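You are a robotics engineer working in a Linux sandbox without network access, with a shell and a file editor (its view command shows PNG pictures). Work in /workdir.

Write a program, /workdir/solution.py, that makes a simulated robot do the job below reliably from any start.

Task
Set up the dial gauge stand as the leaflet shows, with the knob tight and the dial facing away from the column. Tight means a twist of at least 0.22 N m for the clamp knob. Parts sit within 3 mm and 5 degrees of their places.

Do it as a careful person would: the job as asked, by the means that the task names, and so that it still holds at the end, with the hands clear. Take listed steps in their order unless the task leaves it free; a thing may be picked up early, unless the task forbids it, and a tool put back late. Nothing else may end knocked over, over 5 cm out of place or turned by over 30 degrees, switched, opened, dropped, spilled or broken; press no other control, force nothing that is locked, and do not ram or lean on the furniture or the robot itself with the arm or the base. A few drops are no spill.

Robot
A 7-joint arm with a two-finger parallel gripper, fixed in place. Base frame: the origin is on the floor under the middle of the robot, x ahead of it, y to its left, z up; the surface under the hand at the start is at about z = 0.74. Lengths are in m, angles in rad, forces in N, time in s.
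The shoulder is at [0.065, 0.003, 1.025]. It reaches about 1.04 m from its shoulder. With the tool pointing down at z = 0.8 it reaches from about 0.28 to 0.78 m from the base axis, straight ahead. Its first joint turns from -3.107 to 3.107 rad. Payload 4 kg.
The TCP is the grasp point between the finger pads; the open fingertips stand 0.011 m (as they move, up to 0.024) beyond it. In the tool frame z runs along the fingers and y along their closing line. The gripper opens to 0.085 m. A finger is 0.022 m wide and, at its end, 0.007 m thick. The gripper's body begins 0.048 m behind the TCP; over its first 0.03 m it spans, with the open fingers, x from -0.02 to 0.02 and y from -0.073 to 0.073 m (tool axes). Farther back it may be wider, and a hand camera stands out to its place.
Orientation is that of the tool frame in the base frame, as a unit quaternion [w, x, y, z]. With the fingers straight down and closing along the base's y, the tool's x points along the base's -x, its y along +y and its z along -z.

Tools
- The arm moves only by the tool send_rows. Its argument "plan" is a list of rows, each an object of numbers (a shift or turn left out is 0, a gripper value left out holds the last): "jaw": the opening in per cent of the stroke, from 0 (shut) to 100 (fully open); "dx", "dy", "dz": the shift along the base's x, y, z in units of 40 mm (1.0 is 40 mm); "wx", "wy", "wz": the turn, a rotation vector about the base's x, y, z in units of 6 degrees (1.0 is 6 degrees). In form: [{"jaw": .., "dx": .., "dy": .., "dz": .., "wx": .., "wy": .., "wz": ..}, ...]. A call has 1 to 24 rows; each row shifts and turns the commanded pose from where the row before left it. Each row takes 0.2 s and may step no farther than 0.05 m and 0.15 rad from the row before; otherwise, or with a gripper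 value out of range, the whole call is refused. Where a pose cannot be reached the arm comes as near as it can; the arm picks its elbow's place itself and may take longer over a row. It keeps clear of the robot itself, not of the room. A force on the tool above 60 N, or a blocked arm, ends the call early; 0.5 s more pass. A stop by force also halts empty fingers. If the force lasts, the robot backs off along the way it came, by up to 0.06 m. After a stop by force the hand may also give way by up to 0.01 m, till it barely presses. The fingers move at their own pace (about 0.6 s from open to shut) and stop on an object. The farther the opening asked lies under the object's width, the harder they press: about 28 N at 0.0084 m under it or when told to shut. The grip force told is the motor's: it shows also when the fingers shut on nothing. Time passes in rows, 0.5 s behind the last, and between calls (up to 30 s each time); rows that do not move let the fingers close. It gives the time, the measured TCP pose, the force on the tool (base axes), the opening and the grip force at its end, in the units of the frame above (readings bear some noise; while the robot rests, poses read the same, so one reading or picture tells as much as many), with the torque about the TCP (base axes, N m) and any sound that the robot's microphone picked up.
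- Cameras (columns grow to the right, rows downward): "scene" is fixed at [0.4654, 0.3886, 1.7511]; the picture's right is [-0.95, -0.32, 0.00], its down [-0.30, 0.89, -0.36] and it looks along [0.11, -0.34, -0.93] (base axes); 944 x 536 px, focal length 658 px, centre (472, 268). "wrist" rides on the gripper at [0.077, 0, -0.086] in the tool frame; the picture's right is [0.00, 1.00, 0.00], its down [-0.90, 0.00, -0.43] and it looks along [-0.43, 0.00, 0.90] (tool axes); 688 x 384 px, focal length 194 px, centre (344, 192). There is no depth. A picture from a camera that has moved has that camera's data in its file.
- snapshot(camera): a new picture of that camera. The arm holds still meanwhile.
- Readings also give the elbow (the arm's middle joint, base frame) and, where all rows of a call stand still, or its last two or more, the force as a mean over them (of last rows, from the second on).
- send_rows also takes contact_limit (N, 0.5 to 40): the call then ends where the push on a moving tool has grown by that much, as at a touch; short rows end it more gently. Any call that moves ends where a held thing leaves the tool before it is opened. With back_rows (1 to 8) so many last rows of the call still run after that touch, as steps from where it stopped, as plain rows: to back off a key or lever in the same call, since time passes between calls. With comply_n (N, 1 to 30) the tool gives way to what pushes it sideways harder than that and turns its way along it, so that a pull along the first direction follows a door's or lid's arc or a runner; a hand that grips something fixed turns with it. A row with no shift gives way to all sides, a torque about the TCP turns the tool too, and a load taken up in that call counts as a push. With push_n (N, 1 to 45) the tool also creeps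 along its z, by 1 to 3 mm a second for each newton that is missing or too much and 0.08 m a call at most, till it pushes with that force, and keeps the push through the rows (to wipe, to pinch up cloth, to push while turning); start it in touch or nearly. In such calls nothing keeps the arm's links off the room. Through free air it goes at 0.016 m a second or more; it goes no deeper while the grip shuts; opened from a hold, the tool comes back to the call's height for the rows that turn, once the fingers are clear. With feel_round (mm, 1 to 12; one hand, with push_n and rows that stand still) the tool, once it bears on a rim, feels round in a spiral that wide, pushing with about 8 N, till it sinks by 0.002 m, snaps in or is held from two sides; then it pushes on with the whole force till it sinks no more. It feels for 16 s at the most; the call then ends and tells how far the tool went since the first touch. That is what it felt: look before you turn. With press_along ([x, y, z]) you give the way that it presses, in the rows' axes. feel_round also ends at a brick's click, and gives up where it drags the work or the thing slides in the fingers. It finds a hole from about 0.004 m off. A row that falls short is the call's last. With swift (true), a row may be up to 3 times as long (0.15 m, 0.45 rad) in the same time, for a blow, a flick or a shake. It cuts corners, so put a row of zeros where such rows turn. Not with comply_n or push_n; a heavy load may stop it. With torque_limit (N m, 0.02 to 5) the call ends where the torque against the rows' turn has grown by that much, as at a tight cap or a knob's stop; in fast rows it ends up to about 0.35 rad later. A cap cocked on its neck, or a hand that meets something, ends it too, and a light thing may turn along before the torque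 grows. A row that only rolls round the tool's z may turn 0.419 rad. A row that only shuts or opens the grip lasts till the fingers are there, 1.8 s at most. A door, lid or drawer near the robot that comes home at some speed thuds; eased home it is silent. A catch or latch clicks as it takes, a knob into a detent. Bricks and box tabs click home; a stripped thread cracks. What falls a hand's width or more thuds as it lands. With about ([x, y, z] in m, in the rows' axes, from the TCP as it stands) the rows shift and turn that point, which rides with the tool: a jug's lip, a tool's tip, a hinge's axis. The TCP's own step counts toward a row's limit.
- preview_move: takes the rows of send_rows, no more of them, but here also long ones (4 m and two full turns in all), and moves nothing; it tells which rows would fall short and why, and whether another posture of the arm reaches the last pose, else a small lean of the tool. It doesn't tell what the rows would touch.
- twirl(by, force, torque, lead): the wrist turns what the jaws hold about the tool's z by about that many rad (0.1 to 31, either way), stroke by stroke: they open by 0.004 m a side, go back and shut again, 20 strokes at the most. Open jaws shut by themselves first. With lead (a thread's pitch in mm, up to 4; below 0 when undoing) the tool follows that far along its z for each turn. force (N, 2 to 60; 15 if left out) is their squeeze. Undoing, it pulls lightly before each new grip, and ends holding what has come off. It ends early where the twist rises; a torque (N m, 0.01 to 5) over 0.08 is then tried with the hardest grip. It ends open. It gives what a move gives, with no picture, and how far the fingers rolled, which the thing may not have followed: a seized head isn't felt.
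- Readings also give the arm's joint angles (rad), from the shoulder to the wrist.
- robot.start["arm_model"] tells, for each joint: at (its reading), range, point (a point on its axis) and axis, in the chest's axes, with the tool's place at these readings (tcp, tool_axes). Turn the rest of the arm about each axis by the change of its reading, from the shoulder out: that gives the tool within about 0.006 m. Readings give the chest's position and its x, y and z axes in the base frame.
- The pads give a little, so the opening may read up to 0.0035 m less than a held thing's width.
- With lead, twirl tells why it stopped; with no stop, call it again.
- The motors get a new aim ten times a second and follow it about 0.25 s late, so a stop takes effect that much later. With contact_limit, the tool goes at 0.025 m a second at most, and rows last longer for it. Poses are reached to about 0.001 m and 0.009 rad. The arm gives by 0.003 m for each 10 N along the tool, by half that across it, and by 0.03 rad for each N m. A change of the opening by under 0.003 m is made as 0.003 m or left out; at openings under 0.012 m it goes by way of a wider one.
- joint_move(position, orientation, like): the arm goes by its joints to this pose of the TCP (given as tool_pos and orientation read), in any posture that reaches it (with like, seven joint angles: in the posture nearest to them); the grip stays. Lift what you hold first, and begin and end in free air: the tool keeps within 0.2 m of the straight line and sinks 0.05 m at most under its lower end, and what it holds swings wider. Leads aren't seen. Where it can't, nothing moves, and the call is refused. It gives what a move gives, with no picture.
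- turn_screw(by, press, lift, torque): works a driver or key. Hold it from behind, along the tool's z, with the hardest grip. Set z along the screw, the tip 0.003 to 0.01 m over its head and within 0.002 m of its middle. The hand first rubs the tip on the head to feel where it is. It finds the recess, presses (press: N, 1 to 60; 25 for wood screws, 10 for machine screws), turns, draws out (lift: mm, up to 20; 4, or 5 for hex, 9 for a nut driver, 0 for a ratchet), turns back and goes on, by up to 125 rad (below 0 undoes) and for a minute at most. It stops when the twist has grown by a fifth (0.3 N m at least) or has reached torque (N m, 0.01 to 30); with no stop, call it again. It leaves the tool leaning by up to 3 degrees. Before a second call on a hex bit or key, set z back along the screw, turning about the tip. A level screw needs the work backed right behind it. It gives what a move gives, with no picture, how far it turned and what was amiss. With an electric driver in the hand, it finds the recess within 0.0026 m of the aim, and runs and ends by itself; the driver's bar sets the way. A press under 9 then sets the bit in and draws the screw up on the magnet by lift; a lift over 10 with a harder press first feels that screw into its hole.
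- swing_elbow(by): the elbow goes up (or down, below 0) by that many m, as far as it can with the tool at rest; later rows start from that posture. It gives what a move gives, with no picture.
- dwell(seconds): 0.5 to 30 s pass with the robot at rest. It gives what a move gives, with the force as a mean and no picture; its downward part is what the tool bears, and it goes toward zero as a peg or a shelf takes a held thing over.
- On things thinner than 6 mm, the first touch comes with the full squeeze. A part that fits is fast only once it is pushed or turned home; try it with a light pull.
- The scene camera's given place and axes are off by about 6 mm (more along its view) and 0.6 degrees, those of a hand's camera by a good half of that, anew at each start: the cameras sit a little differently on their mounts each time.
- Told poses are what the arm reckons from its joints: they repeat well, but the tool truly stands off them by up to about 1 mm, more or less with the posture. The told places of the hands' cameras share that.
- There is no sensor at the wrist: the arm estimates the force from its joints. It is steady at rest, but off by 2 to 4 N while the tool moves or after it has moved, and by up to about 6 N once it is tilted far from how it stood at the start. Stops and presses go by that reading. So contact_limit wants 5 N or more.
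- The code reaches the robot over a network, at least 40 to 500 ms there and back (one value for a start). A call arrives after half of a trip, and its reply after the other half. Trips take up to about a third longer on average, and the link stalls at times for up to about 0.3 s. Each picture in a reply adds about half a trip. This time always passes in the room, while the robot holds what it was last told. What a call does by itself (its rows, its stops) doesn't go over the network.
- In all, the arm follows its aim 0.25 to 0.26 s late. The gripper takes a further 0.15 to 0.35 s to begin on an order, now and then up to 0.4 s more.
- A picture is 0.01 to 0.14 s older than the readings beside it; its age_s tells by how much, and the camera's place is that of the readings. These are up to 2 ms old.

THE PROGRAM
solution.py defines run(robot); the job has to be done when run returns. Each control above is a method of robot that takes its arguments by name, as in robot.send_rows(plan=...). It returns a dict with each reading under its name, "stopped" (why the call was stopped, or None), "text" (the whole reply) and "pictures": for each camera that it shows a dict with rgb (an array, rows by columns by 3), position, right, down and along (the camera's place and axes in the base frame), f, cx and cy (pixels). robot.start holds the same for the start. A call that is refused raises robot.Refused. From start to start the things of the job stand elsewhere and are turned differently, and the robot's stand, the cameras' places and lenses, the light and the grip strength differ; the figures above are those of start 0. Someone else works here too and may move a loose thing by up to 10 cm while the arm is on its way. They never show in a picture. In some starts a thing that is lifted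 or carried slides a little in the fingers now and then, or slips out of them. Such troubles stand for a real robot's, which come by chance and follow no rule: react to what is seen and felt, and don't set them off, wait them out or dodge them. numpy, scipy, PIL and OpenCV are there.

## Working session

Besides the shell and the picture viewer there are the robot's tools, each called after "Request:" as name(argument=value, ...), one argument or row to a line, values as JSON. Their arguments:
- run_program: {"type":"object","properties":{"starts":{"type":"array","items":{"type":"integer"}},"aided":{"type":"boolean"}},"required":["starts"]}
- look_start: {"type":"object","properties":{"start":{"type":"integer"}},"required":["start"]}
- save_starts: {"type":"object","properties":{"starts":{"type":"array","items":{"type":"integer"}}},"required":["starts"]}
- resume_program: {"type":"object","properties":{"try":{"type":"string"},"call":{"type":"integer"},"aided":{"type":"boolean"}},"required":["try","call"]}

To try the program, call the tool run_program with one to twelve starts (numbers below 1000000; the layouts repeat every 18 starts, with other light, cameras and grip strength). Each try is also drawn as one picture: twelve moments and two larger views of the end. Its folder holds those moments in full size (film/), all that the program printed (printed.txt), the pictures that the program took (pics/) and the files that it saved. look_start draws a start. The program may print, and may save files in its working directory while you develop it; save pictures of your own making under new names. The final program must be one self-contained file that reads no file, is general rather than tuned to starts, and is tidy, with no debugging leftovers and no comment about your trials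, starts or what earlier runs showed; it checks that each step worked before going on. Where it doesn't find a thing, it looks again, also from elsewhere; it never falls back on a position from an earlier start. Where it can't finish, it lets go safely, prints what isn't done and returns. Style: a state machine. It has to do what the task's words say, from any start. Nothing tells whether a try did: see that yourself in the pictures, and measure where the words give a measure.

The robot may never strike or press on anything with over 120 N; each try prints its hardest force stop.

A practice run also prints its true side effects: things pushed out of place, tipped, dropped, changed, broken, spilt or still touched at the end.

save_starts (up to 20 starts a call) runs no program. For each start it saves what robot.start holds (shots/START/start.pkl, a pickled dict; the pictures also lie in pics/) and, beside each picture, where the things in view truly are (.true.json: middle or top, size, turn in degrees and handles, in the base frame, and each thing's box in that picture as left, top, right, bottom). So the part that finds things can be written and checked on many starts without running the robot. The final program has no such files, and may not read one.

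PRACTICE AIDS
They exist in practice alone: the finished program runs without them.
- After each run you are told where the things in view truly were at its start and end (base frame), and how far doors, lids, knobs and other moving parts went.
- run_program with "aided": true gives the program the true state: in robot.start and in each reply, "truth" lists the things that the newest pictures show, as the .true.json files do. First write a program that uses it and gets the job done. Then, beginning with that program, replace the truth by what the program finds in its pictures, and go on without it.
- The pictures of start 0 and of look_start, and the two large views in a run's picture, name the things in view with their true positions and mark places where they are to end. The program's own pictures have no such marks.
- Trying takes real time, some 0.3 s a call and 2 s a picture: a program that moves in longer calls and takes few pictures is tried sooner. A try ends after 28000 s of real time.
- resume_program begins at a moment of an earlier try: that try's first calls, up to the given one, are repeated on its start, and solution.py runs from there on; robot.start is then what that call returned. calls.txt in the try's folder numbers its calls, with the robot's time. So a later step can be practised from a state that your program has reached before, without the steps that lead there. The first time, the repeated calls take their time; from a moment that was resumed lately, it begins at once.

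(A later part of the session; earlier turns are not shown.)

```bash
cd /workdir; cat src/a_geometry.py src/b_things.py
```

```text
"""Set up the dial gauge stand as its leaflet shows.

The hand camera finds every part by colour and shape and then fits a model of the part to the
edges in the picture. A state machine takes the parts in the leaflet's order: find, plan, pick,
carry, align, seat, check. Lengths are in m, angles in rad, forces in N.
"""
import functools
import itertools
from collections import Counter, namedtuple
from enum import Enum

import cv2
import numpy as np
from scipy.spatial.transform import Rotation

# ---------------------------------------------------------------------------- geometry

X, Y, Z = np.eye(3)
FLAT = X + Y
TOOL_DOWN = np.diag([1.0, -1.0, -1.0])


def turn(vector):
    return cv2.Rodrigues(np.asarray(vector, float))[0]


def turn_vector(matrix):
    return Rotation.from_matrix(matrix).as_rotvec()


def wrap(angle):
    return (angle + np.pi) % (2 * np.pi) - np.pi


def norm(vectors):
    return np.linalg.norm(vectors, axis=-1)


def ramp(values, low, high):
    return np.clip((values - low) / (high - low), 0, 1)


def span(reach, step):
    """Values from -reach to reach."""
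    return np.arange(-round(reach / step), round(reach / step) + 1) * step


def grid(*axes):
    return np.stack(np.meshgrid(*axes, indexing="ij"), -1).reshape(-1, len(axes))


class Pose:
    """A place p and an orientation R."""

    def __init__(self, p=(0, 0, 0), R=np.eye(3)):
        self.p, self.R = np.array(p, float), np.array(R, float)

    def __mul__(self, other):
        return Pose(self.p + self.R @ other.p, self.R @ other.R)

    def __call__(self, points):
        return np.asarray(points) @ self.R.T + self.p

    def local(self, points):
        return (np.asarray(points) - self.p) @ self.R

    def inverse(self):
        return Pose(-self.p @ self.R, self.R.T)

    def shifted(self, by):
        return Pose(self.p + by, self.R)

    def turned(self, vector, about):
        spin = turn(vector)
        return Pose(about + spin @ (self.p - about), spin @ self.R)

    def nudged(self, step, frame):
        """Shifted by step[:3] and turned by step[3:], in the axes and about the origin of frame."""
        return self.turned(frame.R @ step[3:], frame.p).shifted(frame.R @ step[:3])


def tilt(pose, upright=1):
    return np.arccos(np.clip(upright * pose.R[2, 2], -1, 1))


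def hand_axes(yaw, lean=0.0):
    """The tool pointing down with its camera toward yaw, then leant so that it points that way."""
    return turn(yaw * Z) @ turn(-lean * Y) @ TOOL_DOWN


def circle(centre, radius, step):
    """Points on a level circle and their tangents."""
    angles = np.linspace(0, 2 * np.pi, max(12, int(2 * np.pi * radius / step)), endpoint=False)
    out = np.c_[np.cos(angles), np.sin(angles), 0 * angles]
    return centre + radius * out, np.cross(Z, out)


def segment(a, b, step):
    """Points on a straight line and their tangents."""
    count = max(2, int(norm(b - a) / step))
    share = (np.arange(count)[:, None] + 0.5) / count
    return a + share * (b - a), np.tile((b - a) / norm(b - a), (count, 1))


class Solid:
    """A box, or a cylinder about its z, with a tone that names its colour."""

    def __init__(self, pose, half, is_round, tone=None):
        self.pose, self.half, self.is_round, self.tone = pose, np.array(half), is_round, tone
        self.top = pose.p[2] + half[2]          # where it stands upright

    def placed(self, pose):
        return Solid(pose * self.pose, self.half, self.is_round, self.tone)

    def distance(self, points):
        local = np.abs(self.pose.local(points))
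        if self.is_round:
            over = np.stack([norm(local[..., :2]), local[..., 2]], -1) - self.half[1:]
        else:
            over = local - self.half
        return norm(np.maximum(over, 0)) + np.minimum(over.max(-1), 0)

    def met(self, eye, points, grown=-3e-4):
        """At what share of the way from eye to each point the solid is met, infinite where it is missed."""
        start, half = self.pose.local(eye), self.half + grown
        way = self.pose.local(points) - start + 1e-12
        a, b = (-half - start) / way, (half - start) / way
        enter, leave = np.minimum(a, b).max(-1), np.maximum(a, b).min(-1)
        if self.is_round:
            square = (way[..., :2] ** 2).sum(-1)
            middle = -way[..., :2] @ start[:2] / square
            reach = np.sqrt(np.maximum(middle ** 2 - (start[:2] @ start[:2] - half[0] ** 2) / square, 0))
            enter, leave = np.maximum(enter, middle - reach), np.minimum(leave, middle + reach)
        return np.where((enter < leave) & (leave > 0), enter, np.inf)

    def hides(self, eye, points, grown=-3e-4):
        return self.met(eye, points, grown) < 1

    def edges(self, eye, step):
        """The solid's edges and, for a cylinder, the two flanks that eye sees as its outline."""
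        radius, height = self.half[0], self.half[2] * Z
        if self.is_round:
            start = self.pose.local(eye)
            spread = np.arccos(min(1, radius / (norm(start[:2]) + 1e-9)))
            flanks = [turn((np.arctan2(start[1], start[0]) + side * spread) * Z) @ X * radius
                      for side in (-1, 1)]
            curves = [circle(-height, radius, step), circle(height, radius, step)]
            curves += [segment(flank - height, flank + height, step) for flank in flanks]
        else:
            curves = [segment(np.roll([-1, u, v], k) * self.half, np.roll([1, u, v], k) * self.half, step)
                      for k in range(3) for u in (-1, 1) for v in (-1, 1)]
        return [(self.pose(points), tangents @ self.pose.R.T) for points, tangents in curves]

    def skin(self, step):
        """Points all over the surface."""
        axes = [np.linspace(-h, h, int(2 * h / step) + 2) for h in self.half]
        if self.is_round:
            rims = [circle(z * Z, self.half[0], step)[0] for z in axes[2]]
            return self.pose(np.vstack(rims + [np.outer(axes[2][[0, -1]], Z)]))
        points = grid(*axes)
        return self.pose(points[(np.abs(points) > self.half - 1e-9).any(1)])


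def block(xs, ys, zs, tone=None):
    ends = np.sort([xs, ys, zs], axis=1) / 1000
    return Solid(Pose(ends.mean(1)), (ends[:, 1] - ends[:, 0]) / 2, False, tone)


def post(radius, zs, tone=None, x=0):
    return Solid(Pose(np.array([x, 0, np.mean(zs)]) / 1000),
                 np.array([radius, radius, (zs[1] - zs[0]) / 2]) / 1000, True, tone)


def rod(radius, xs, z, tone=None):
    return Solid(Pose(np.array([np.mean(xs), 0, z]) / 1000, turn(np.pi / 2 * Y)),
                 np.array([radius, radius, (xs[1] - xs[0]) / 2]) / 1000, True, tone)


def link(half_width, a, b):
    """A finger's link between the joints a and b, which are given as (y, z)."""
    a, b = np.r_[0, a] / 1000, np.r_[0, b] / 1000
    return Solid(Pose((a + b) / 2, turn(np.arctan2((b - a)[2], (b - a)[1]) * X)),
                 [half_width / 1000, norm(b - a) / 2 + 0.006, 0.0065], False)


def clearance(points, solids):
    """For each set of points (the last axis but one), the least distance to the solids."""
    least = np.full(points.shape[:-2], 1.0)
    low, high = points.reshape(-1, 3).min(0), points.reshape(-1, 3).max(0)
    for solid in solids:
        if norm(solid.pose.p - np.clip(solid.pose.p, low, high)) < norm(solid.half) + 0.04:
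            least = np.minimum(least, solid.distance(points).min(-1))
    return least


# ---------------------------------------------------------------------------- the things

class Thing:
    """A model: solids, and circles (x, z, radius, tone) on their faces, both given in mm.

    The origin lies under the thing as it rests the right way up. period is the turn about the
    vertical after which it looks the same, 0 for a round thing.
    """

    def __init__(self, name, solids, circles=(), period=0.0):
        self.name, self.solids, self.period = name, solids, period
        self.circles = [(np.array([x, 0, z]) / 1000, r / 1000, tone) for x, z, r, tone in circles]
        self.skin = np.vstack([solid.skin(0.008) for solid in solids])
        self.middle = solids[0].pose.p
        self.restings = [Pose()]

    def placed(self, pose):
        return [solid.placed(pose) for solid in self.solids]

    def add(self, other, pose):
        self.solids += other.placed(pose)
        self.skin = np.vstack([self.skin, pose(other.skin)])
        if pose.R[2, 2] > 0.9:
            self.circles += [(pose(centre), radius, tone) for centre, radius, tone in other.circles]

    def shows_yaw(self, pose):
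        return bool(self.period) or abs(pose.R[2, 2]) < 0.9

    def edges(self, eye, step):
        """The points on edges that the thing itself does not hide from eye, and their tangents."""
        curves = [curve for solid in self.solids for curve in solid.edges(eye, step)]
        curves += [circle(centre, radius, step) for centre, radius, _ in self.circles]
        points, tangents = (np.vstack(each) for each in zip(*curves))
        seen = ~np.any([solid.hides(eye, points) for solid in self.solids], 0)
        return points[seen], tangents[seen]


class Part(Thing):
    """A thing to be fitted. Figures are in mm and degrees.

    seat is its place (x, z) on its host, and entry how far above that it first engages. The fingers
    take it at one of the holds (x, z, width), with their tips one of the depths beyond that.
    tumbles are the turns into the other ways it can lie, and a reversible part fits either way up.
    """

    def __init__(self, name, solids, circles=(), period=0.0, *, host, seat, entry, holds, depths, tumbles,
                 reversible=False, axes=np.eye(3)):
        super().__init__(name, solids, circles, period)
        self.host, self.seat = host, Pose(np.array([seat[0], 0, seat[1]]) / 1000, axes)
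        self.entry, self.depths = entry / 1000, np.array(depths) / 1000
        self.holds = [np.array([x, 0, z]) / 1000 for x, z, _ in holds]
        self.widths = [width / 1000 for _, _, width in holds]
        self.aliases = [Pose()] + [Pose().turned(np.pi * X, self.middle)] * reversible
        self.restings += [self.tumbled(tumble) for tumble in tumbles]

    def tumbled(self, degrees):
        pose = Pose().turned(np.radians(degrees), self.middle)
        return pose.shifted(-pose(self.skin)[:, 2].min() * Z)

    def lies_alike(self, pose, other):
        return norm(pose(self.middle) - other(self.middle)) < 0.004 and abs(pose.R[:, 2] @ other.R[:, 2]) > 0.99

    def lies_flat(self, pose):
        """Whether the pose is one of the ways in which it rests on a level top, or as on its seat."""
        ups = [(resting * alias).R[2] for resting in self.restings + [self.seat] for alias in self.aliases]
        return min(norm(pose.R[2] - up) if self.period else abs(tilt(pose) - np.arccos(up[2])) for up in ups) < 0.04


FULL = 2 * np.pi
STUB_X, COLUMN_X, PIN_X = -32, 28, 54

BASE = Thing("granite base", [
    block((-69.7, 69.7), (-75, 75), (3, 39.6), "granite"), post(5, (39.6, 47.2), "steel", STUB_X),
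    post(10, (39.6, 112.2), "steel", COLUMN_X), post(4, (112.2, 120.3), "steel", COLUMN_X),
    post(4, (39.6, 107.2), "steel", PIN_X)], period=FULL)
REST = Thing("gauge rest", [block((-50, 50), (-22, 22), (0, 54), "white")], period=np.pi)
LEAFLET = Thing("leaflet", [Solid(Pose([0.0491, 0, 0.1322], turn(0.349 * Y)), [0.001, 0.21, 0.141],
                                  False, "paper")], period=FULL)
ANVIL = Part("grooved anvil", [post(22, (0, 13.1), "steel")], [(0, 0, 5.3, "hole")],
             host=BASE, seat=(STUB_X, 40), entry=8, holds=[(0, 7, 44)], depths=(4.5, 3, 1.5, 0, -1.5),
             tumbles=[90 * Y, 180 * Y])
CYLINDER = Part("setting cylinder", [post(12.5, (0, 19.6), "steel")],
                host=BASE, seat=(STUB_X, 54), entry=0, holds=[(0, 10, 25), (0, 13, 25)], depths=(6.5, 4, 2, 0),
                tumbles=[90 * Y], reversible=True)
SLEEVE = Part("height sleeve", [post(16, (0, 51.8), "steel")], [(0, z, 10.4, "hole") for z in (0, 51.8)],
              host=BASE, seat=(COLUMN_X, 40), entry=73, holds=[(0, 36, 32), (0, 26, 32)], depths=(12, 8, 4),
              tumbles=[90 * Y], reversible=True)
BRACKET = Part("gauge bracket", [block((-76, 38), (-18, 18), (0, 21.6), "blue")],
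               [(x, z, r, "hole") for x, r in ((0, 10.3), (26, 4.2), (-60, 7.1)) for z in (0, 21.6)], FULL,
               host=BASE, seat=(COLUMN_X, 92), entry=21, holds=[(x, 11, 36) for x in (-8, -20, 8, -35, -50)],
               depths=(7.5, 5, 2.5), tumbles=[90 * X], reversible=True)
KNOB = Part("clamp knob", [post(17.3, (9, 21.8), "black"), post(11.5, (0, 9), "black")], [(0, 0, 3.6, "hole")],
            host=BASE, seat=(COLUMN_X, 114), entry=7, holds=[(0, 15.5, 36)], depths=(9, 6, 3, 0, -1.5, -3),
            tumbles=[57 * Y, 90 * Y, 180 * Y])
BUSH = Part("flanged bush", [post(11, (20, 27.8), "brass"), post(7, (0, 20), "brass")], [(0, 27.8, 4.5, "hole")],
            host=BRACKET, seat=(-60, 2), entry=20, holds=[(0, 24, 22), (0, 7, 14)], depths=(2, 0.5, -1),
            tumbles=[78.7 * Y, 180 * Y])
GAUGE = Part("dial gauge", [
    post(26.7, (0, 15), "steel"), post(27.6, (15, 19.7), "black"), rod(4, (20, 55.5), 9.5, "rod"),
    rod(1.5, (55.5, 80), 9.5, "rod"), rod(4, (-37, -20), 9.5, "rod"), rod(6, (20, 32), 9.5, "rod")],
    [(0, 19.7, 25.4, "white")], FULL,
    host=BRACKET, seat=(-50.5, 62), entry=48, holds=[(0, 10, 55.4)], depths=(7, 5, 3, 1),
    tumbles=[180 * X], axes=np.array([-Z, -Y, -X]).T)
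STEM = Thing("the gauge's stem and cap", GAUGE.solids[2:])
PARTS = [ANVIL, CYLINDER, SLEEVE, BRACKET, KNOB, BUSH, GAUGE]


def fingertip(opening):
    """How far the fingertips stand beyond the TCP: they swing forward as they shut."""
    return 0.011 + np.sqrt(0.05715 ** 2 - (opening / 2 - 0.005) ** 2) - 0.0431


def gripper(opening):
    """The fingers, their links and the palm as solids in the tool frame."""
    gap, tip = 500 * opening, 1000 * fingertip(opening)
    solids = [block((-19, 19), (-24, 24), (-80, -49))]
    for side in (-1, 1):
        inner, outer = np.array([side * (gap + 7.5), tip - 44.5]), np.array([side * (gap + 25.5), tip - 51])
        crank = np.array([side * 62, -87 + 1.7 * (tip - 11)])
        solids += [block((-11.2, 11.2), (side * gap, side * (gap + 7.5)), (tip - 38, tip)),
                   block((-8, 8), (side * (gap + 7), side * (gap + 13)), (tip - 38, tip - 12)),
                   link(19.5, inner, [side * 13, -77.5]), link(8, inner, outer), link(14, outer, crank)]
    return solids


CAMERA_ON_TOOL = np.array([0.077, 0, -0.086])
HAND_BODY = [post(43, (-200, -80)), post(50, (-360, -200)), block((62, 105), (-17, 17), (-123, -77)),
             block((0, 99), (-48, 48), (-166, -127)), block((-61, -30), (-26, 26), (-136, -80))]
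HAND_BODY_SKIN = np.vstack([solid.skin(0.02) for solid in HAND_BODY])


@functools.cache
def hand_skin(opening):
    """Points all over the hand, in the tool frame."""
    return np.vstack([solid.skin(0.012) for solid in gripper(opening)] + [HAND_BODY_SKIN])
```

```bash
cd /workdir; cat src/d_arm.py src/e_plan.py src/z_dev.py
```

```text
# ---------------------------------------------------------------------------- the arm

def rows_for(shift, spin, step):
    count = int(max(norm(shift) / step, norm(spin) / 0.12)) + 1
    values = np.r_[shift / 0.04, np.degrees(spin) / 6] / count
    return [dict(zip(("dx", "dy", "dz", "wx", "wy", "wz"), values.tolist()))] * count


class Arm:
    """The robot's controls in terms of poses, and a model of its joints with the elbow up."""

    def __init__(self, robot):
        self.robot, self.reading = robot, robot.start
        model = robot.start["arm_model"]
        points = np.array(model["point"] + [model["tcp"]]) + robot.start["chest position"]
        self.shoulder = np.r_[points[0, :2], points[1, 2]]
        self.links = norm(np.diff(points[1::2], axis=0))
        self.mount = np.zeros(6)
        self.aim = self.tool            # the commanded pose, from which rows go on

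    @property
    def tool(self):
        return Pose(self.reading["tool_pos"], Rotation.from_quat(np.roll(self.reading["orientation"], -1)).as_matrix())

    @property
    def joints(self):
        return np.array(self.reading["joint angles"])

    @property
    def opening(self):
        return self.reading["width"]

    @property
    def force(self):
        return np.array(self.reading["force"])

    def tool_at(self, joints):
        upper = turn(joints[0] * Z) @ turn(joints[1] * Y)
        fore = upper @ turn(-joints[2] * Z) @ turn(joints[3] * Y)
        hand = fore @ turn(-joints[4] * Z) @ turn(joints[5] * Y) @ turn((np.pi - joints[6]) * Z)
        return Pose(self.shoulder + self.links @ [upper[:, 2], fore[:, 2], hand[:, 2]], hand)

    def joints_for(self, tool):
        upper, fore, hand = self.links
        wrist = tool.p - hand * tool.R[:, 2] - self.shoulder
        elbow = np.arccos(np.clip((wrist @ wrist - upper ** 2 - fore ** 2) / (2 * upper * fore), -1, 1))
        swing = np.arctan2(wrist[1], wrist[0])
        lift = np.arctan2(norm(wrist[:2]), wrist[2]) - np.arctan2(fore * np.sin(elbow), upper + fore * np.cos(elbow))
        rest = (turn(swing * Z) @ turn((lift + elbow) * Y)).T @ tool.R @ turn(np.pi * Z)
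        side = 1 if rest[0, 2] >= 0 else -1
        return np.array([swing, lift, 0, elbow, -np.arctan2(side * rest[1, 2], side * rest[0, 2]),
                         side * np.arccos(np.clip(rest[2, 2], -1, 1)),
                         -np.arctan2(side * rest[2, 1], -side * rest[2, 0])])

    def strain(self, tool):
        """How awkward the pose is for the arm: near 0 at ease, infinite out of reach."""
        _, _, _, elbow, _, bend, roll = np.abs(self.joints_for(tool))
        if not (0.15 < elbow < 2.45 and bend < 1.97 and roll < 2.85):
            return np.inf
        return 2 * ramp(-elbow, -0.7, -0.15) + 2 * ramp(-bend, -0.6, -0.1) + 0.1 * roll + ramp(roll, 2.4, 2.85)

    def eased(self, tool):
        """The pose itself or, where it is just out of reach, leant outward a little."""
        axis = np.cross(tool.p, Z) / norm(tool.p[:2])
        leant = (tool.turned(angle * axis, tool.p) for angle in (0, 0.02, 0.04))
        return next((each for each in leant if self.strain(each) < np.inf), tool)

    def swing_path(self, first, last):
        """The poses that the tool passes when the joints go evenly from the first angles to the last."""
        count = 3 + int(np.abs(last - first).max() / 0.15 + norm(self.tool_at(first).p - self.tool_at(last).p) / 0.025)
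        return [self.tool_at(each) for each in np.linspace(first, last, count)]

    def do(self, control, **arguments):
        """Run a control; tell whether it ran to its end."""
        self.reading = getattr(self.robot, control)(**arguments)
        return not self.reading["stopped"]

    def swing(self, goal):
        """Go to goal along the swing path, in legs that are nearly straight in place and in tilt.

        A single joint move would not do: where it bows much, the robot takes a way of its own.
        """
        first, last = self.joints, self.joints_for(goal)
        marks = np.array([np.r_[pose.p, 0.25 * pose.R[2]] for pose in self.swing_path(first, last)])
        bow = norm(np.diff(marks, 2, axis=0)).max() * (len(marks) - 1) ** 2 / 8
        stops = np.linspace(first, last, 2 + int(np.sqrt(bow / 0.02)))[1:-1]
        return all(self.leg(self.tool_at(joints), joints) for joints in stops) and self.leg(goal, last)

    def leg(self, goal, joints):
        """Go to goal by the joints or, where the robot refuses that, along the same path in rows."""
        try:
            done = self.do("joint_move", position=goal.p.tolist(), like=joints.tolist(),
                           orientation=np.roll(Rotation.from_matrix(goal.R).as_quat(), 1).tolist())
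        except self.robot.Refused:
            path = [self.aim] + self.swing_path(self.joints, joints)[1:]
            done = self.send([row for a, b in itertools.pairwise(path)
                              for row in rows_for(b.p - a.p, turn_vector(b.R @ a.R.T), 0.03)])
        self.aim = goal if done else self.tool
        return done and norm(self.tool.p - goal.p) < 0.01

    def send(self, rows, **options):
        return all(self.do("send_rows", plan=rows[sent:sent + 24], **options) for sent in range(0, len(rows), 24))

    def shift(self, by, spin=np.zeros(3), step=0.025, **options):
        """Shift and turn the tool in rows of at most step; tell whether it went all the way."""
        done = self.send(rows_for(by, spin, step), **options)
        share = 1 if done else (self.tool.p - self.aim.p) @ by / (by @ by + 1e-12)
        self.aim = Pose(self.aim.p + share * by, turn(share * spin) @ self.aim.R)
        if "measured one" in (self.reading["stopped"] or "") or norm(self.aim.p - self.tool.p) > 0.008:
            self.aim = self.tool
        return done

    def move(self, goal, **options):
        return self.shift(goal.p - self.aim.p, turn_vector(goal.R @ self.aim.R.T), **options)

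    def grip(self, opening):
        self.do("send_rows", plan=[{"jaw": float(np.clip(opening / 0.085 * 100, 0, 100))}])

    def look(self):
        return View(self.robot.snapshot(camera="wrist")["pictures"]["wrist"], self.mount, self.tool, self.opening)


# ---------------------------------------------------------------------------- planning

GAP = 0.012                 # how much wider than a part the fingers open
MARGIN = 0.02               # clearance on the way from place to place
TALLEST = 0.05              # on that way, everything stays above parts that have not been seen
GRIPS = [[hand_axes(*way) for way in np.radians(grid(np.arange(0, 360, step), np.arange(-180, 180, 7.5)))]
         for step in (15, 180)]                     # the tool's axes in the frame of a round part, and of a bar
Plan = namedtuple("Plan", "cost pose grip goal")    # where the part is, how it is taken, where it goes


class Grip(Pose):
    """The tool in the frame of a part, which is as wide as width between the fingers."""

    def __init__(self, pose, width):
        super().__init__(pose.p, pose.R)
        self.width = width


def line(a, b):
    return [a.shifted(share * (b.p - a.p)) for share in np.linspace(0, 1, 2 + int(norm(b.p - a.p) / 0.012))]


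class Bench:
    """What is known of the bench, its level and the place of each thing, and the ways over it."""

    def __init__(self, arm):
        self.arm, self.level, self.places = arm, 0.74, {}

    def patch(self, centre, radius, height=0.0, tone="bench"):
        """A round patch of the bench, or of a level top at this height above it."""
        return Solid(Pose([*centre[:2], self.level + height]), [radius, radius, 0], True, tone)

    def solids(self, *without):
        return [solid for thing, pose in self.places.items() if thing not in without for solid in thing.placed(pose)]

    def seat(self, part):
        return (self.places[part.host] if part.host in self.seated() else self.seat(part.host)) * part.seat

    def seated(self):
        """The base and the parts that sit in their places on it."""
        things = [BASE] if BASE in self.places else []
        for part in PARTS:
            if part.host in things and part in self.places:
                off = (self.places[part.host] * part.seat).inverse() * self.places[part]
                if norm(off.p) < 0.0027 and (norm(turn_vector(off.R)) if part.period else tilt(off)) < 0.07:
                    things.append(part)
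        return things

    def lose(self, part):
        """Till a missing part is found, keep clear of its seat: it may have dropped in there."""
        self.places[part] = self.seat(part).shifted(0.005 * Z)

    def in_guide(self, part, pose):
        """Whether the part at this pose is on its stub, column or bush, though perhaps not home."""
        off = pose(part.holds[0]) - self.seat(part)(part.holds[0])
        return norm(off[:2]) < 0.004 and -0.004 < off[2] < part.entry - 0.002 and part.entry > 0

    def stand(self):
        """One model of the base with the parts on it."""
        stand = Thing("stand", list(BASE.solids), period=FULL)
        for part in self.seated()[1:]:
            stand.add(part, self.places[BASE].inverse() * self.places[part])
        return stand

    def move_stand(self, pose):
        for part in self.seated()[1:]:
            self.places[part] = pose * self.places[BASE].inverse() * self.places[part]
        self.places[BASE] = pose

    def room(self, poses, skin, part=None, floor=0.0):
        """The least clearance of the skin at these poses, from the bench and from all but the part."""
        points = np.array([pose(skin) for pose in poses])
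        room = min(clearance(points, self.solids(part, LEAFLET)).min(), points[..., 2].min() - self.level - floor)
        if LEAFLET in self.places:
            room = min(room, clearance(points, LEAFLET.placed(self.places[LEAFLET])).min() - 0.012)
        return room

    def is_free(self, tool, skin, part=None):
        return self.arm.strain(tool) < np.inf and self.room([tool], skin, part, TALLEST) > MARGIN

    def route(self, goal, skin, part):
        """Two poses between which the arm can swing, with straight ways from here and to goal, or None."""
        def ways_out(pose):
            inward = -pose.p * FLAT / norm(pose.p[:2])
            least = min(self.room([pose], skin, part) - 0.002, 0.006)
            for up, back in itertools.product((0, 0.02, 0.035, 0.05, 0.07, 0.1, 0.14, 0.2), (0, 0.04, 0.12)):
                out = pose.shifted(up * Z + back * inward)
                if self.is_free(out, skin, part) and self.room(line(pose, out), skin, part) > least:
                    yield up + 1.5 * back, out

        start = self.arm.aim
        exits = list(ways_out(start))
        if self.room([start], skin, part, TALLEST) > MARGIN:
            exits.append((0, start))
        pairs = itertools.product(exits, list(ways_out(goal)))
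        for (length, out), (_, into) in sorted(pairs, key=lambda pair: 1.2 * pair[0][0] + pair[1][0]):
            first = self.arm.joints_for(out) if length else self.arm.joints
            if self.room(self.arm.swing_path(first, self.arm.joints_for(into)), skin, part, TALLEST) > 0.8 * MARGIN:
                return out, into
        return None

    def way_off(self, part, pose, height):
        """The shift that takes the part off its place: straight up or, from under the bracket, forward."""
        roofed = part is CYLINDER and self.room([pose.shifted(0.025 * Z)], part.skin, part) < 0
        return 0.004 * Z - 0.04 * self.places[BASE].R[:, 0] if roofed else height * Z

    def hover(self, part, pose, grip):
        """The tool drawn back from its grip till the fingertips are clear of the part."""
        points = grip.local(part.skin)
        nearest = points[np.abs(points[:, 0]) < 0.02, 2].min()
        return self.arm.eased(pose * grip * Pose((nearest - 0.012 - fingertip(grip.width + GAP)) * Z))

    def effort(self, tool):
        return self.arm.strain(tool) + tilt(tool, -1)

    def finger_room(self, part, pose, grip):
        """The clearance of the hand as it comes in round the part and shuts."""
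        tool, skin = pose * grip, hand_skin(grip.width + GAP)
        room = self.room([tool, tool.shifted(0.003 * Z)], hand_skin(grip.width), part)
        if room <= 0 or clearance(tool(skin), part.placed(pose)) < 0.002:
            return 0.0
        hover = self.hover(part, pose, grip)
        return min(room, self.room(line(tool, hover), skin, part)) if self.arm.strain(hover) < np.inf else 0.0

    def plan(self, part, pose, goals):
        """The best way to take the part at pose to one of the goals, or None.

        goals tells for a grip where the part may go, as pairs of an added cost and a pose.
        """
        def grip_at(axes, hold, depth):
            width = part.widths[hold]
            return Grip(Pose(part.holds[hold] - (fingertip(width) - depth) * axes[:, 2], axes), width)

        others, picks = self.solids(part), []
        for start, axes in itertools.product([pose * alias for alias in part.aliases], GRIPS[part is BRACKET]):
            slant = abs(start.R[2] @ axes[:, 1])
            if start.R[2] @ axes[:, 2] < -0.45 and slant < 0.6:
                picks += [(self.effort(start * grip_at(axes, hold, part.depths[0])) + 0.15 * hold + 2 * slant,
                           start, axes, hold) for hold in range(len(part.holds))]
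        best = Plan(np.inf, None, None, None)
        for cost, start, axes, hold in sorted(picks, key=lambda pick: pick[0]):
            if cost >= best.cost:
                break
            grips = [grip_at(axes, hold, depth) for depth in part.depths]
            drops = sorted(((extra + self.effort(goal * grips[0]), goal) for extra, goal in goals(grips[0])
                            if cost + extra < best.cost and tilt(goal * grips[0], -1) < 1.65), key=lambda drop: drop[0])
            if not drops or cost + drops[0][0] >= best.cost:
                continue
            eye = (start * grips[0])(CAMERA_ON_TOOL)
            cost += 3 * any(solid.hides(eye, start(part.holds[hold])) for solid in others)
            for rank, grip in enumerate(grips):
                room = self.finger_room(part, start, grip)
                base = cost + 0.1 * rank + 0.3 * ramp(-room, -0.0024, -0.0018) if room > 0.0018 else np.inf
                best = next((Plan(base + extra, start, grip, goal) for extra, goal in drops[:6]
                             if base + extra < best.cost and self.finger_room(part, goal, grip) > 0.0015), best)
        return best if best.grip else None

    def plan_fitting(self, part, pose):
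        """The best way to take the part from pose straight to its seat, or None.

        A gauge that does not lie face up may go in turned aside, to be turned right with a new grip.
        """
        seat = self.seat(part)
        most_tilt = {GAUGE: 1.6, CYLINDER: 1.4, KNOB: 0.01}.get(part, 0.8)
        falls = (0, 0.004, 0.008) if part is BUSH else (0,)
        asides = span(2, 0.25) if part is GAUGE and tilt(pose) > 1 else [0]

        def goals(grip):
            tool = seat * grip
            if tilt(tool, -1) > most_tilt:
                return []
            if part.period:
                return [(abs(tool.R[2, 1]) + 3 * abs(aside) + 3 * bool(aside),
                         seat.turned(aside * Z, self.seat(BUSH).p)) for aside in asides]
            facing = np.arctan2(-grip.R[0, 1], grip.R[1, 1]) + np.pi
            return [(0.5 * abs(yaw) + 100 * fall, seat * Pose(fall * Z, turn((yaw - facing) * Z)))
                    for yaw in (0, -0.5, 0.5, -1, 1, -1.6, 1.6) for fall in falls]

        return self.plan(part, pose, goals) if part.lies_flat(pose) else None

    def free_spot(self, part, pose, views):
        """A bare spot of the bench within easy reach, near the part."""
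        spots = grid(np.arange(0.4, 0.72, 0.02), np.arange(-0.4, 0.5, 0.02), [self.level])
        patch = spots[:, None] + np.vstack([circle(0, radius, 0.03)[0] for radius in (0.03, 0.07)])
        seen = sum(view.sample(np.dstack([view.tone("bench") * view.free, view.free]), view.pixels(patch)).sum(1)
                   for view in views)
        room = np.min([solid.distance(spots + 0.01 * Z) for solid in self.solids(part)], 0)
        merit = (np.minimum(room, 0.12) - 0.1 * norm(spots - pose.p) - 0.3 * np.abs(norm(spots[:, :2]) - 0.56)
                 + 0.1 * np.minimum(seen[:, 0] / (seen[:, 1] + 1), 0.85))
        return spots[merit.argmax()]

    def plan_parking(self, part, pose, spot):
        """The best way to set the part down at the spot so that it is nearer to being fitted, or None."""
        goals, onward = [], None
        for resting, yaw in itertools.product(part.restings, np.arange(0, FULL, np.pi / 6)):
            goal = Pose(spot, turn(yaw * Z)) * resting
            goal = goal.shifted((spot - goal(part.middle)) * FLAT)
            if tilt(goal) > tilt(pose) + 0.8 or self.room([goal.shifted(0.012 * Z)], part.skin, part) < 0.01:
                continue
            if part.shows_yaw(goal) or not yaw:
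                onward = self.plan_fitting(part, goal)
            if onward or tilt(goal) < tilt(pose) - 0.3 or norm((spot - pose.p)[:2]) > 0.05:
                cost = onward.cost if onward else 15 + 3 * tilt(goal)
                goals += [(cost + 100 * fall, goal.shifted(fall * Z)) for fall in (0, 0.005)]
        return self.plan(part, pose, lambda grip: goals)

    def plan_push(self, part, pose):
        """A pose of the shut fingers beside the part and a stroke that pushes it into the open, or None."""
        skin, points, others = hand_skin(0), pose(part.skin), self.solids(part)
        middle, best = pose(part.middle), (np.inf, None)
        body = np.vstack([solid.skin(0.008) for solid in part.placed(pose)[:2]])        # without the gauge's stem
        on_edge = part is BRACKET and abs(pose.R[2, 1]) > 0.95      # then a push at its top tips it flat
        height = points[:, 2].min() + (0.028 if on_edge else 0.004)
        least = min(clearance(points + 0.003 * Z, others) - 0.004, 0.002)
        for bearing, length in grid(np.arange(0, FULL, np.pi / 12), (0.02, 0.04, 0.08)):
            way = turn(bearing * Z) @ X
            swept = np.vstack([points + 0.003 * Z + share * length * way for share in (0.3, 0.6, 1)])
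            if clearance(swept, others) < least:
                continue
            there = points + length * way
            hemmed = np.max([ramp(-solid.distance(there), -0.04, 0) for solid in others], 0).mean()
            hemmed += on_edge * (1 - abs(way @ pose.R[:, 2]))
            rear, bulk = ((each[np.abs(each @ np.cross(Z, way)) < 0.012] @ way).min()
                          for each in (points - middle, body - middle))
            tip, stroke = middle + (rear - 0.016) * way, (bulk - rear + length + 0.008) * way
            for yaw, lean in grid(bearing + np.arange(4) * np.pi / 2, span(0.9, 0.45)):
                axes = hand_axes(yaw, lean)
                tool = Pose(tip - fingertip(0) * axes[:, 2], axes)
                tool = tool.shifted((height - tool(skin[skin[:, 2] > 0])[:, 2].min()) * Z)
                cost = (10 * hemmed + 10 * abs(norm(there.mean(0)[:2]) - 0.56)
                        + self.effort(tool) + self.effort(tool.shifted(stroke)))
                if (cost < best[0] and clearance(tool(skin), part.placed(pose)) > 0.002
                        and self.room(line(tool, tool.shifted(stroke)), skin, part) > 0.002):
                    best = cost, (tool, stroke)
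        return best[1]




# ---- development only
import json, os, pickle, time, traceback
np.set_printoptions(precision=2, suppress=True, linewidth=200)
REPLAY = None
EXP = None
JOB = []
_init = Job.__init__
def _init2(s, r): JOB.append(s); _init(s, r)
Job.__init__ = _init2
OUT = "."
_calls = []
def _fmt(a):
    if isinstance(a, Pose):
        return "P[%.4f %.4f %.4f|x %s z %s]" % (*a.p, a.R[:, 0].round(2), a.R[:, 2].round(2))
    if isinstance(a, (float, np.floating)): return "%.4g" % a
    if isinstance(a, (list, tuple)): return "[" + " ".join(map(_fmt, a)) + "]"
    return str(a)
def note(*a):
    with open(OUT + "/log.txt", "a") as f: f.write("%d " % len(_calls) + " ".join(map(_fmt, a)) + "\n")
def draw(name, v, items, k=3, pad=25):
    os.makedirs(OUT + "/ov", exist_ok=True)
    P = [pose(v.seen_edges(t, pose, [s for u, q in items if u is not t for s in u.placed(q)], 3 * norm(pose.p - v.camera.p) / v.focal)[0]) for t, pose in items]
    uv = v.pixels(np.vstack(P + [items[0][1].p[None]]))
    a = np.clip(uv.min(0) - pad, 0, v.size - 20).astype(int); b = np.clip(uv.max(0) + pad, a + 10, v.size).astype(int)
    im = cv2.resize(np.clip(v.image, 0, 255).astype(np.uint8)[a[1]:b[1], a[0]:b[0], ::-1], None, fx=k, fy=k, interpolation=cv2.INTER_CUBIC)
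    for q in (uv - a + .5) * k - .5:
        x, y = np.rint(q).astype(int)
        if 0 <= y < im.shape[0] - 1 and 0 <= x < im.shape[1] - 1: im[y:y + 2, x:x + 2] = (0, 0, 255)
    cv2.imwrite(OUT + "/ov/%03d_%s.jpg" % (len(_calls), name), im)
def _slim(r):
    r = dict(r)
    if "pictures" in r: r["pictures"] = {k: {**p, "rgb": cv2.imencode(".png", np.asarray(p["rgb"]))[1]} for k, p in r["pictures"].items()}
    return r
def _fat(r):
    r = dict(r)
    if "pictures" in r: r["pictures"] = {k: {**p, "rgb": cv2.imdecode(p["rgb"], 1)} for k, p in r["pictures"].items()}
    return r
class Done(BaseException): pass
class Recorder:
    def __init__(self, robot, replay):
        self.robot, self.old = robot, []
        self.Refused = robot.Refused if robot else type("Refused", (Exception,), {})
        if replay:
            start, calls = pickle.load(open(replay[0] + "/rec.pkl", "rb"))
            self.start, self.old = _fat(start), calls[:replay[1]]
        else: self.start = robot.start
    def __getattr__(self, name):
        def call(**k):
            n = len(_calls)
            if n < len(self.old):
                if self.old[n][0] != name: note("MISMATCH", name, self.old[n][0]); raise Done()
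                r = self.old[n][2]; _calls.append(self.old[n]); r = _fat(r) if isinstance(r, dict) else self.Refused(r)
            else:
                if not self.robot: raise Done()
                if EXP and not self.__dict__.get("in_exp"):
                    self.in_exp = True; EXP(JOB[0]); raise Done()
                try: r = getattr(self.robot, name)(**k); _calls.append((name, k, _slim(r)))
                except self.Refused as e: r = e; _calls.append((name, k, str(e)))
            if isinstance(r, Exception): note("  REFUSED", name, str(r)); raise r
            if name != "snapshot":
                rows = k.get("plan") or []
                s = np.array([sum(w.get(a, 0) for w in rows) for a in ("dx", "dy", "dz")]) * 40
                note("  .", name, "%dx%s" % (len(rows), s.round(1)) if rows else "", {a: b for a, b in k.items() if a not in ("plan", "position", "orientation", "like")} or "",
                     r.get("tool_pos"), "F", r.get("force"), "w", r.get("width"), r.get("finger_force"), "t", r.get("clock"), r.get("stopped") or "")
            return r
        return call
DROP = {}
_dropped, _rng, _carry = set(), [], Job.carry
def _carry2(job):
    arm = job.arm
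    if not _rng: _rng.append(np.random.default_rng(int(np.asarray(arm.robot.start["pictures"]["wrist"]["rgb"]).sum())))
    key = job.part.name.split()[-1]
    if key in _dropped or not job.offset: return _carry(job)
    _dropped.add(key)
    if _rng[0].random() >= DROP.get(key, 0): return _carry(job)
    swing = arm.swing
    def part_way(goal):
        j0 = np.array(arm.reading["joint angles"]); s = _rng[0].uniform(0.1, 1)
        swing(arm.tool_at(j0 + s * (arm.joints_for(goal) - j0))); pose = arm.tool * job.held
        arm.grip(job.plan.grip.width + 0.008); arm.do("dwell", seconds=1)
        note("DROPPED", key, s, pose, [(t["centre"], t["yaw"], t["tilt"], t["foot_top_z"]) for t in arm.reading.get("truth", []) if t["name"] == job.part.name])
        return False
    arm.swing = part_way
    try: return _carry(job)
    finally: del arm.swing
Job.carry = _carry2
_run = run
def run(robot):
    rec = Recorder(robot, REPLAY); t = time.process_time()
    try: _run(rec)
    except Done: pass
    except Exception: note(traceback.format_exc()); print(traceback.format_exc()[-600:])
    note("cpu", time.process_time() - t)
    if robot: pickle.dump((_slim(rec.start), _calls), open(OUT + "/rec.pkl", "wb"))
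```

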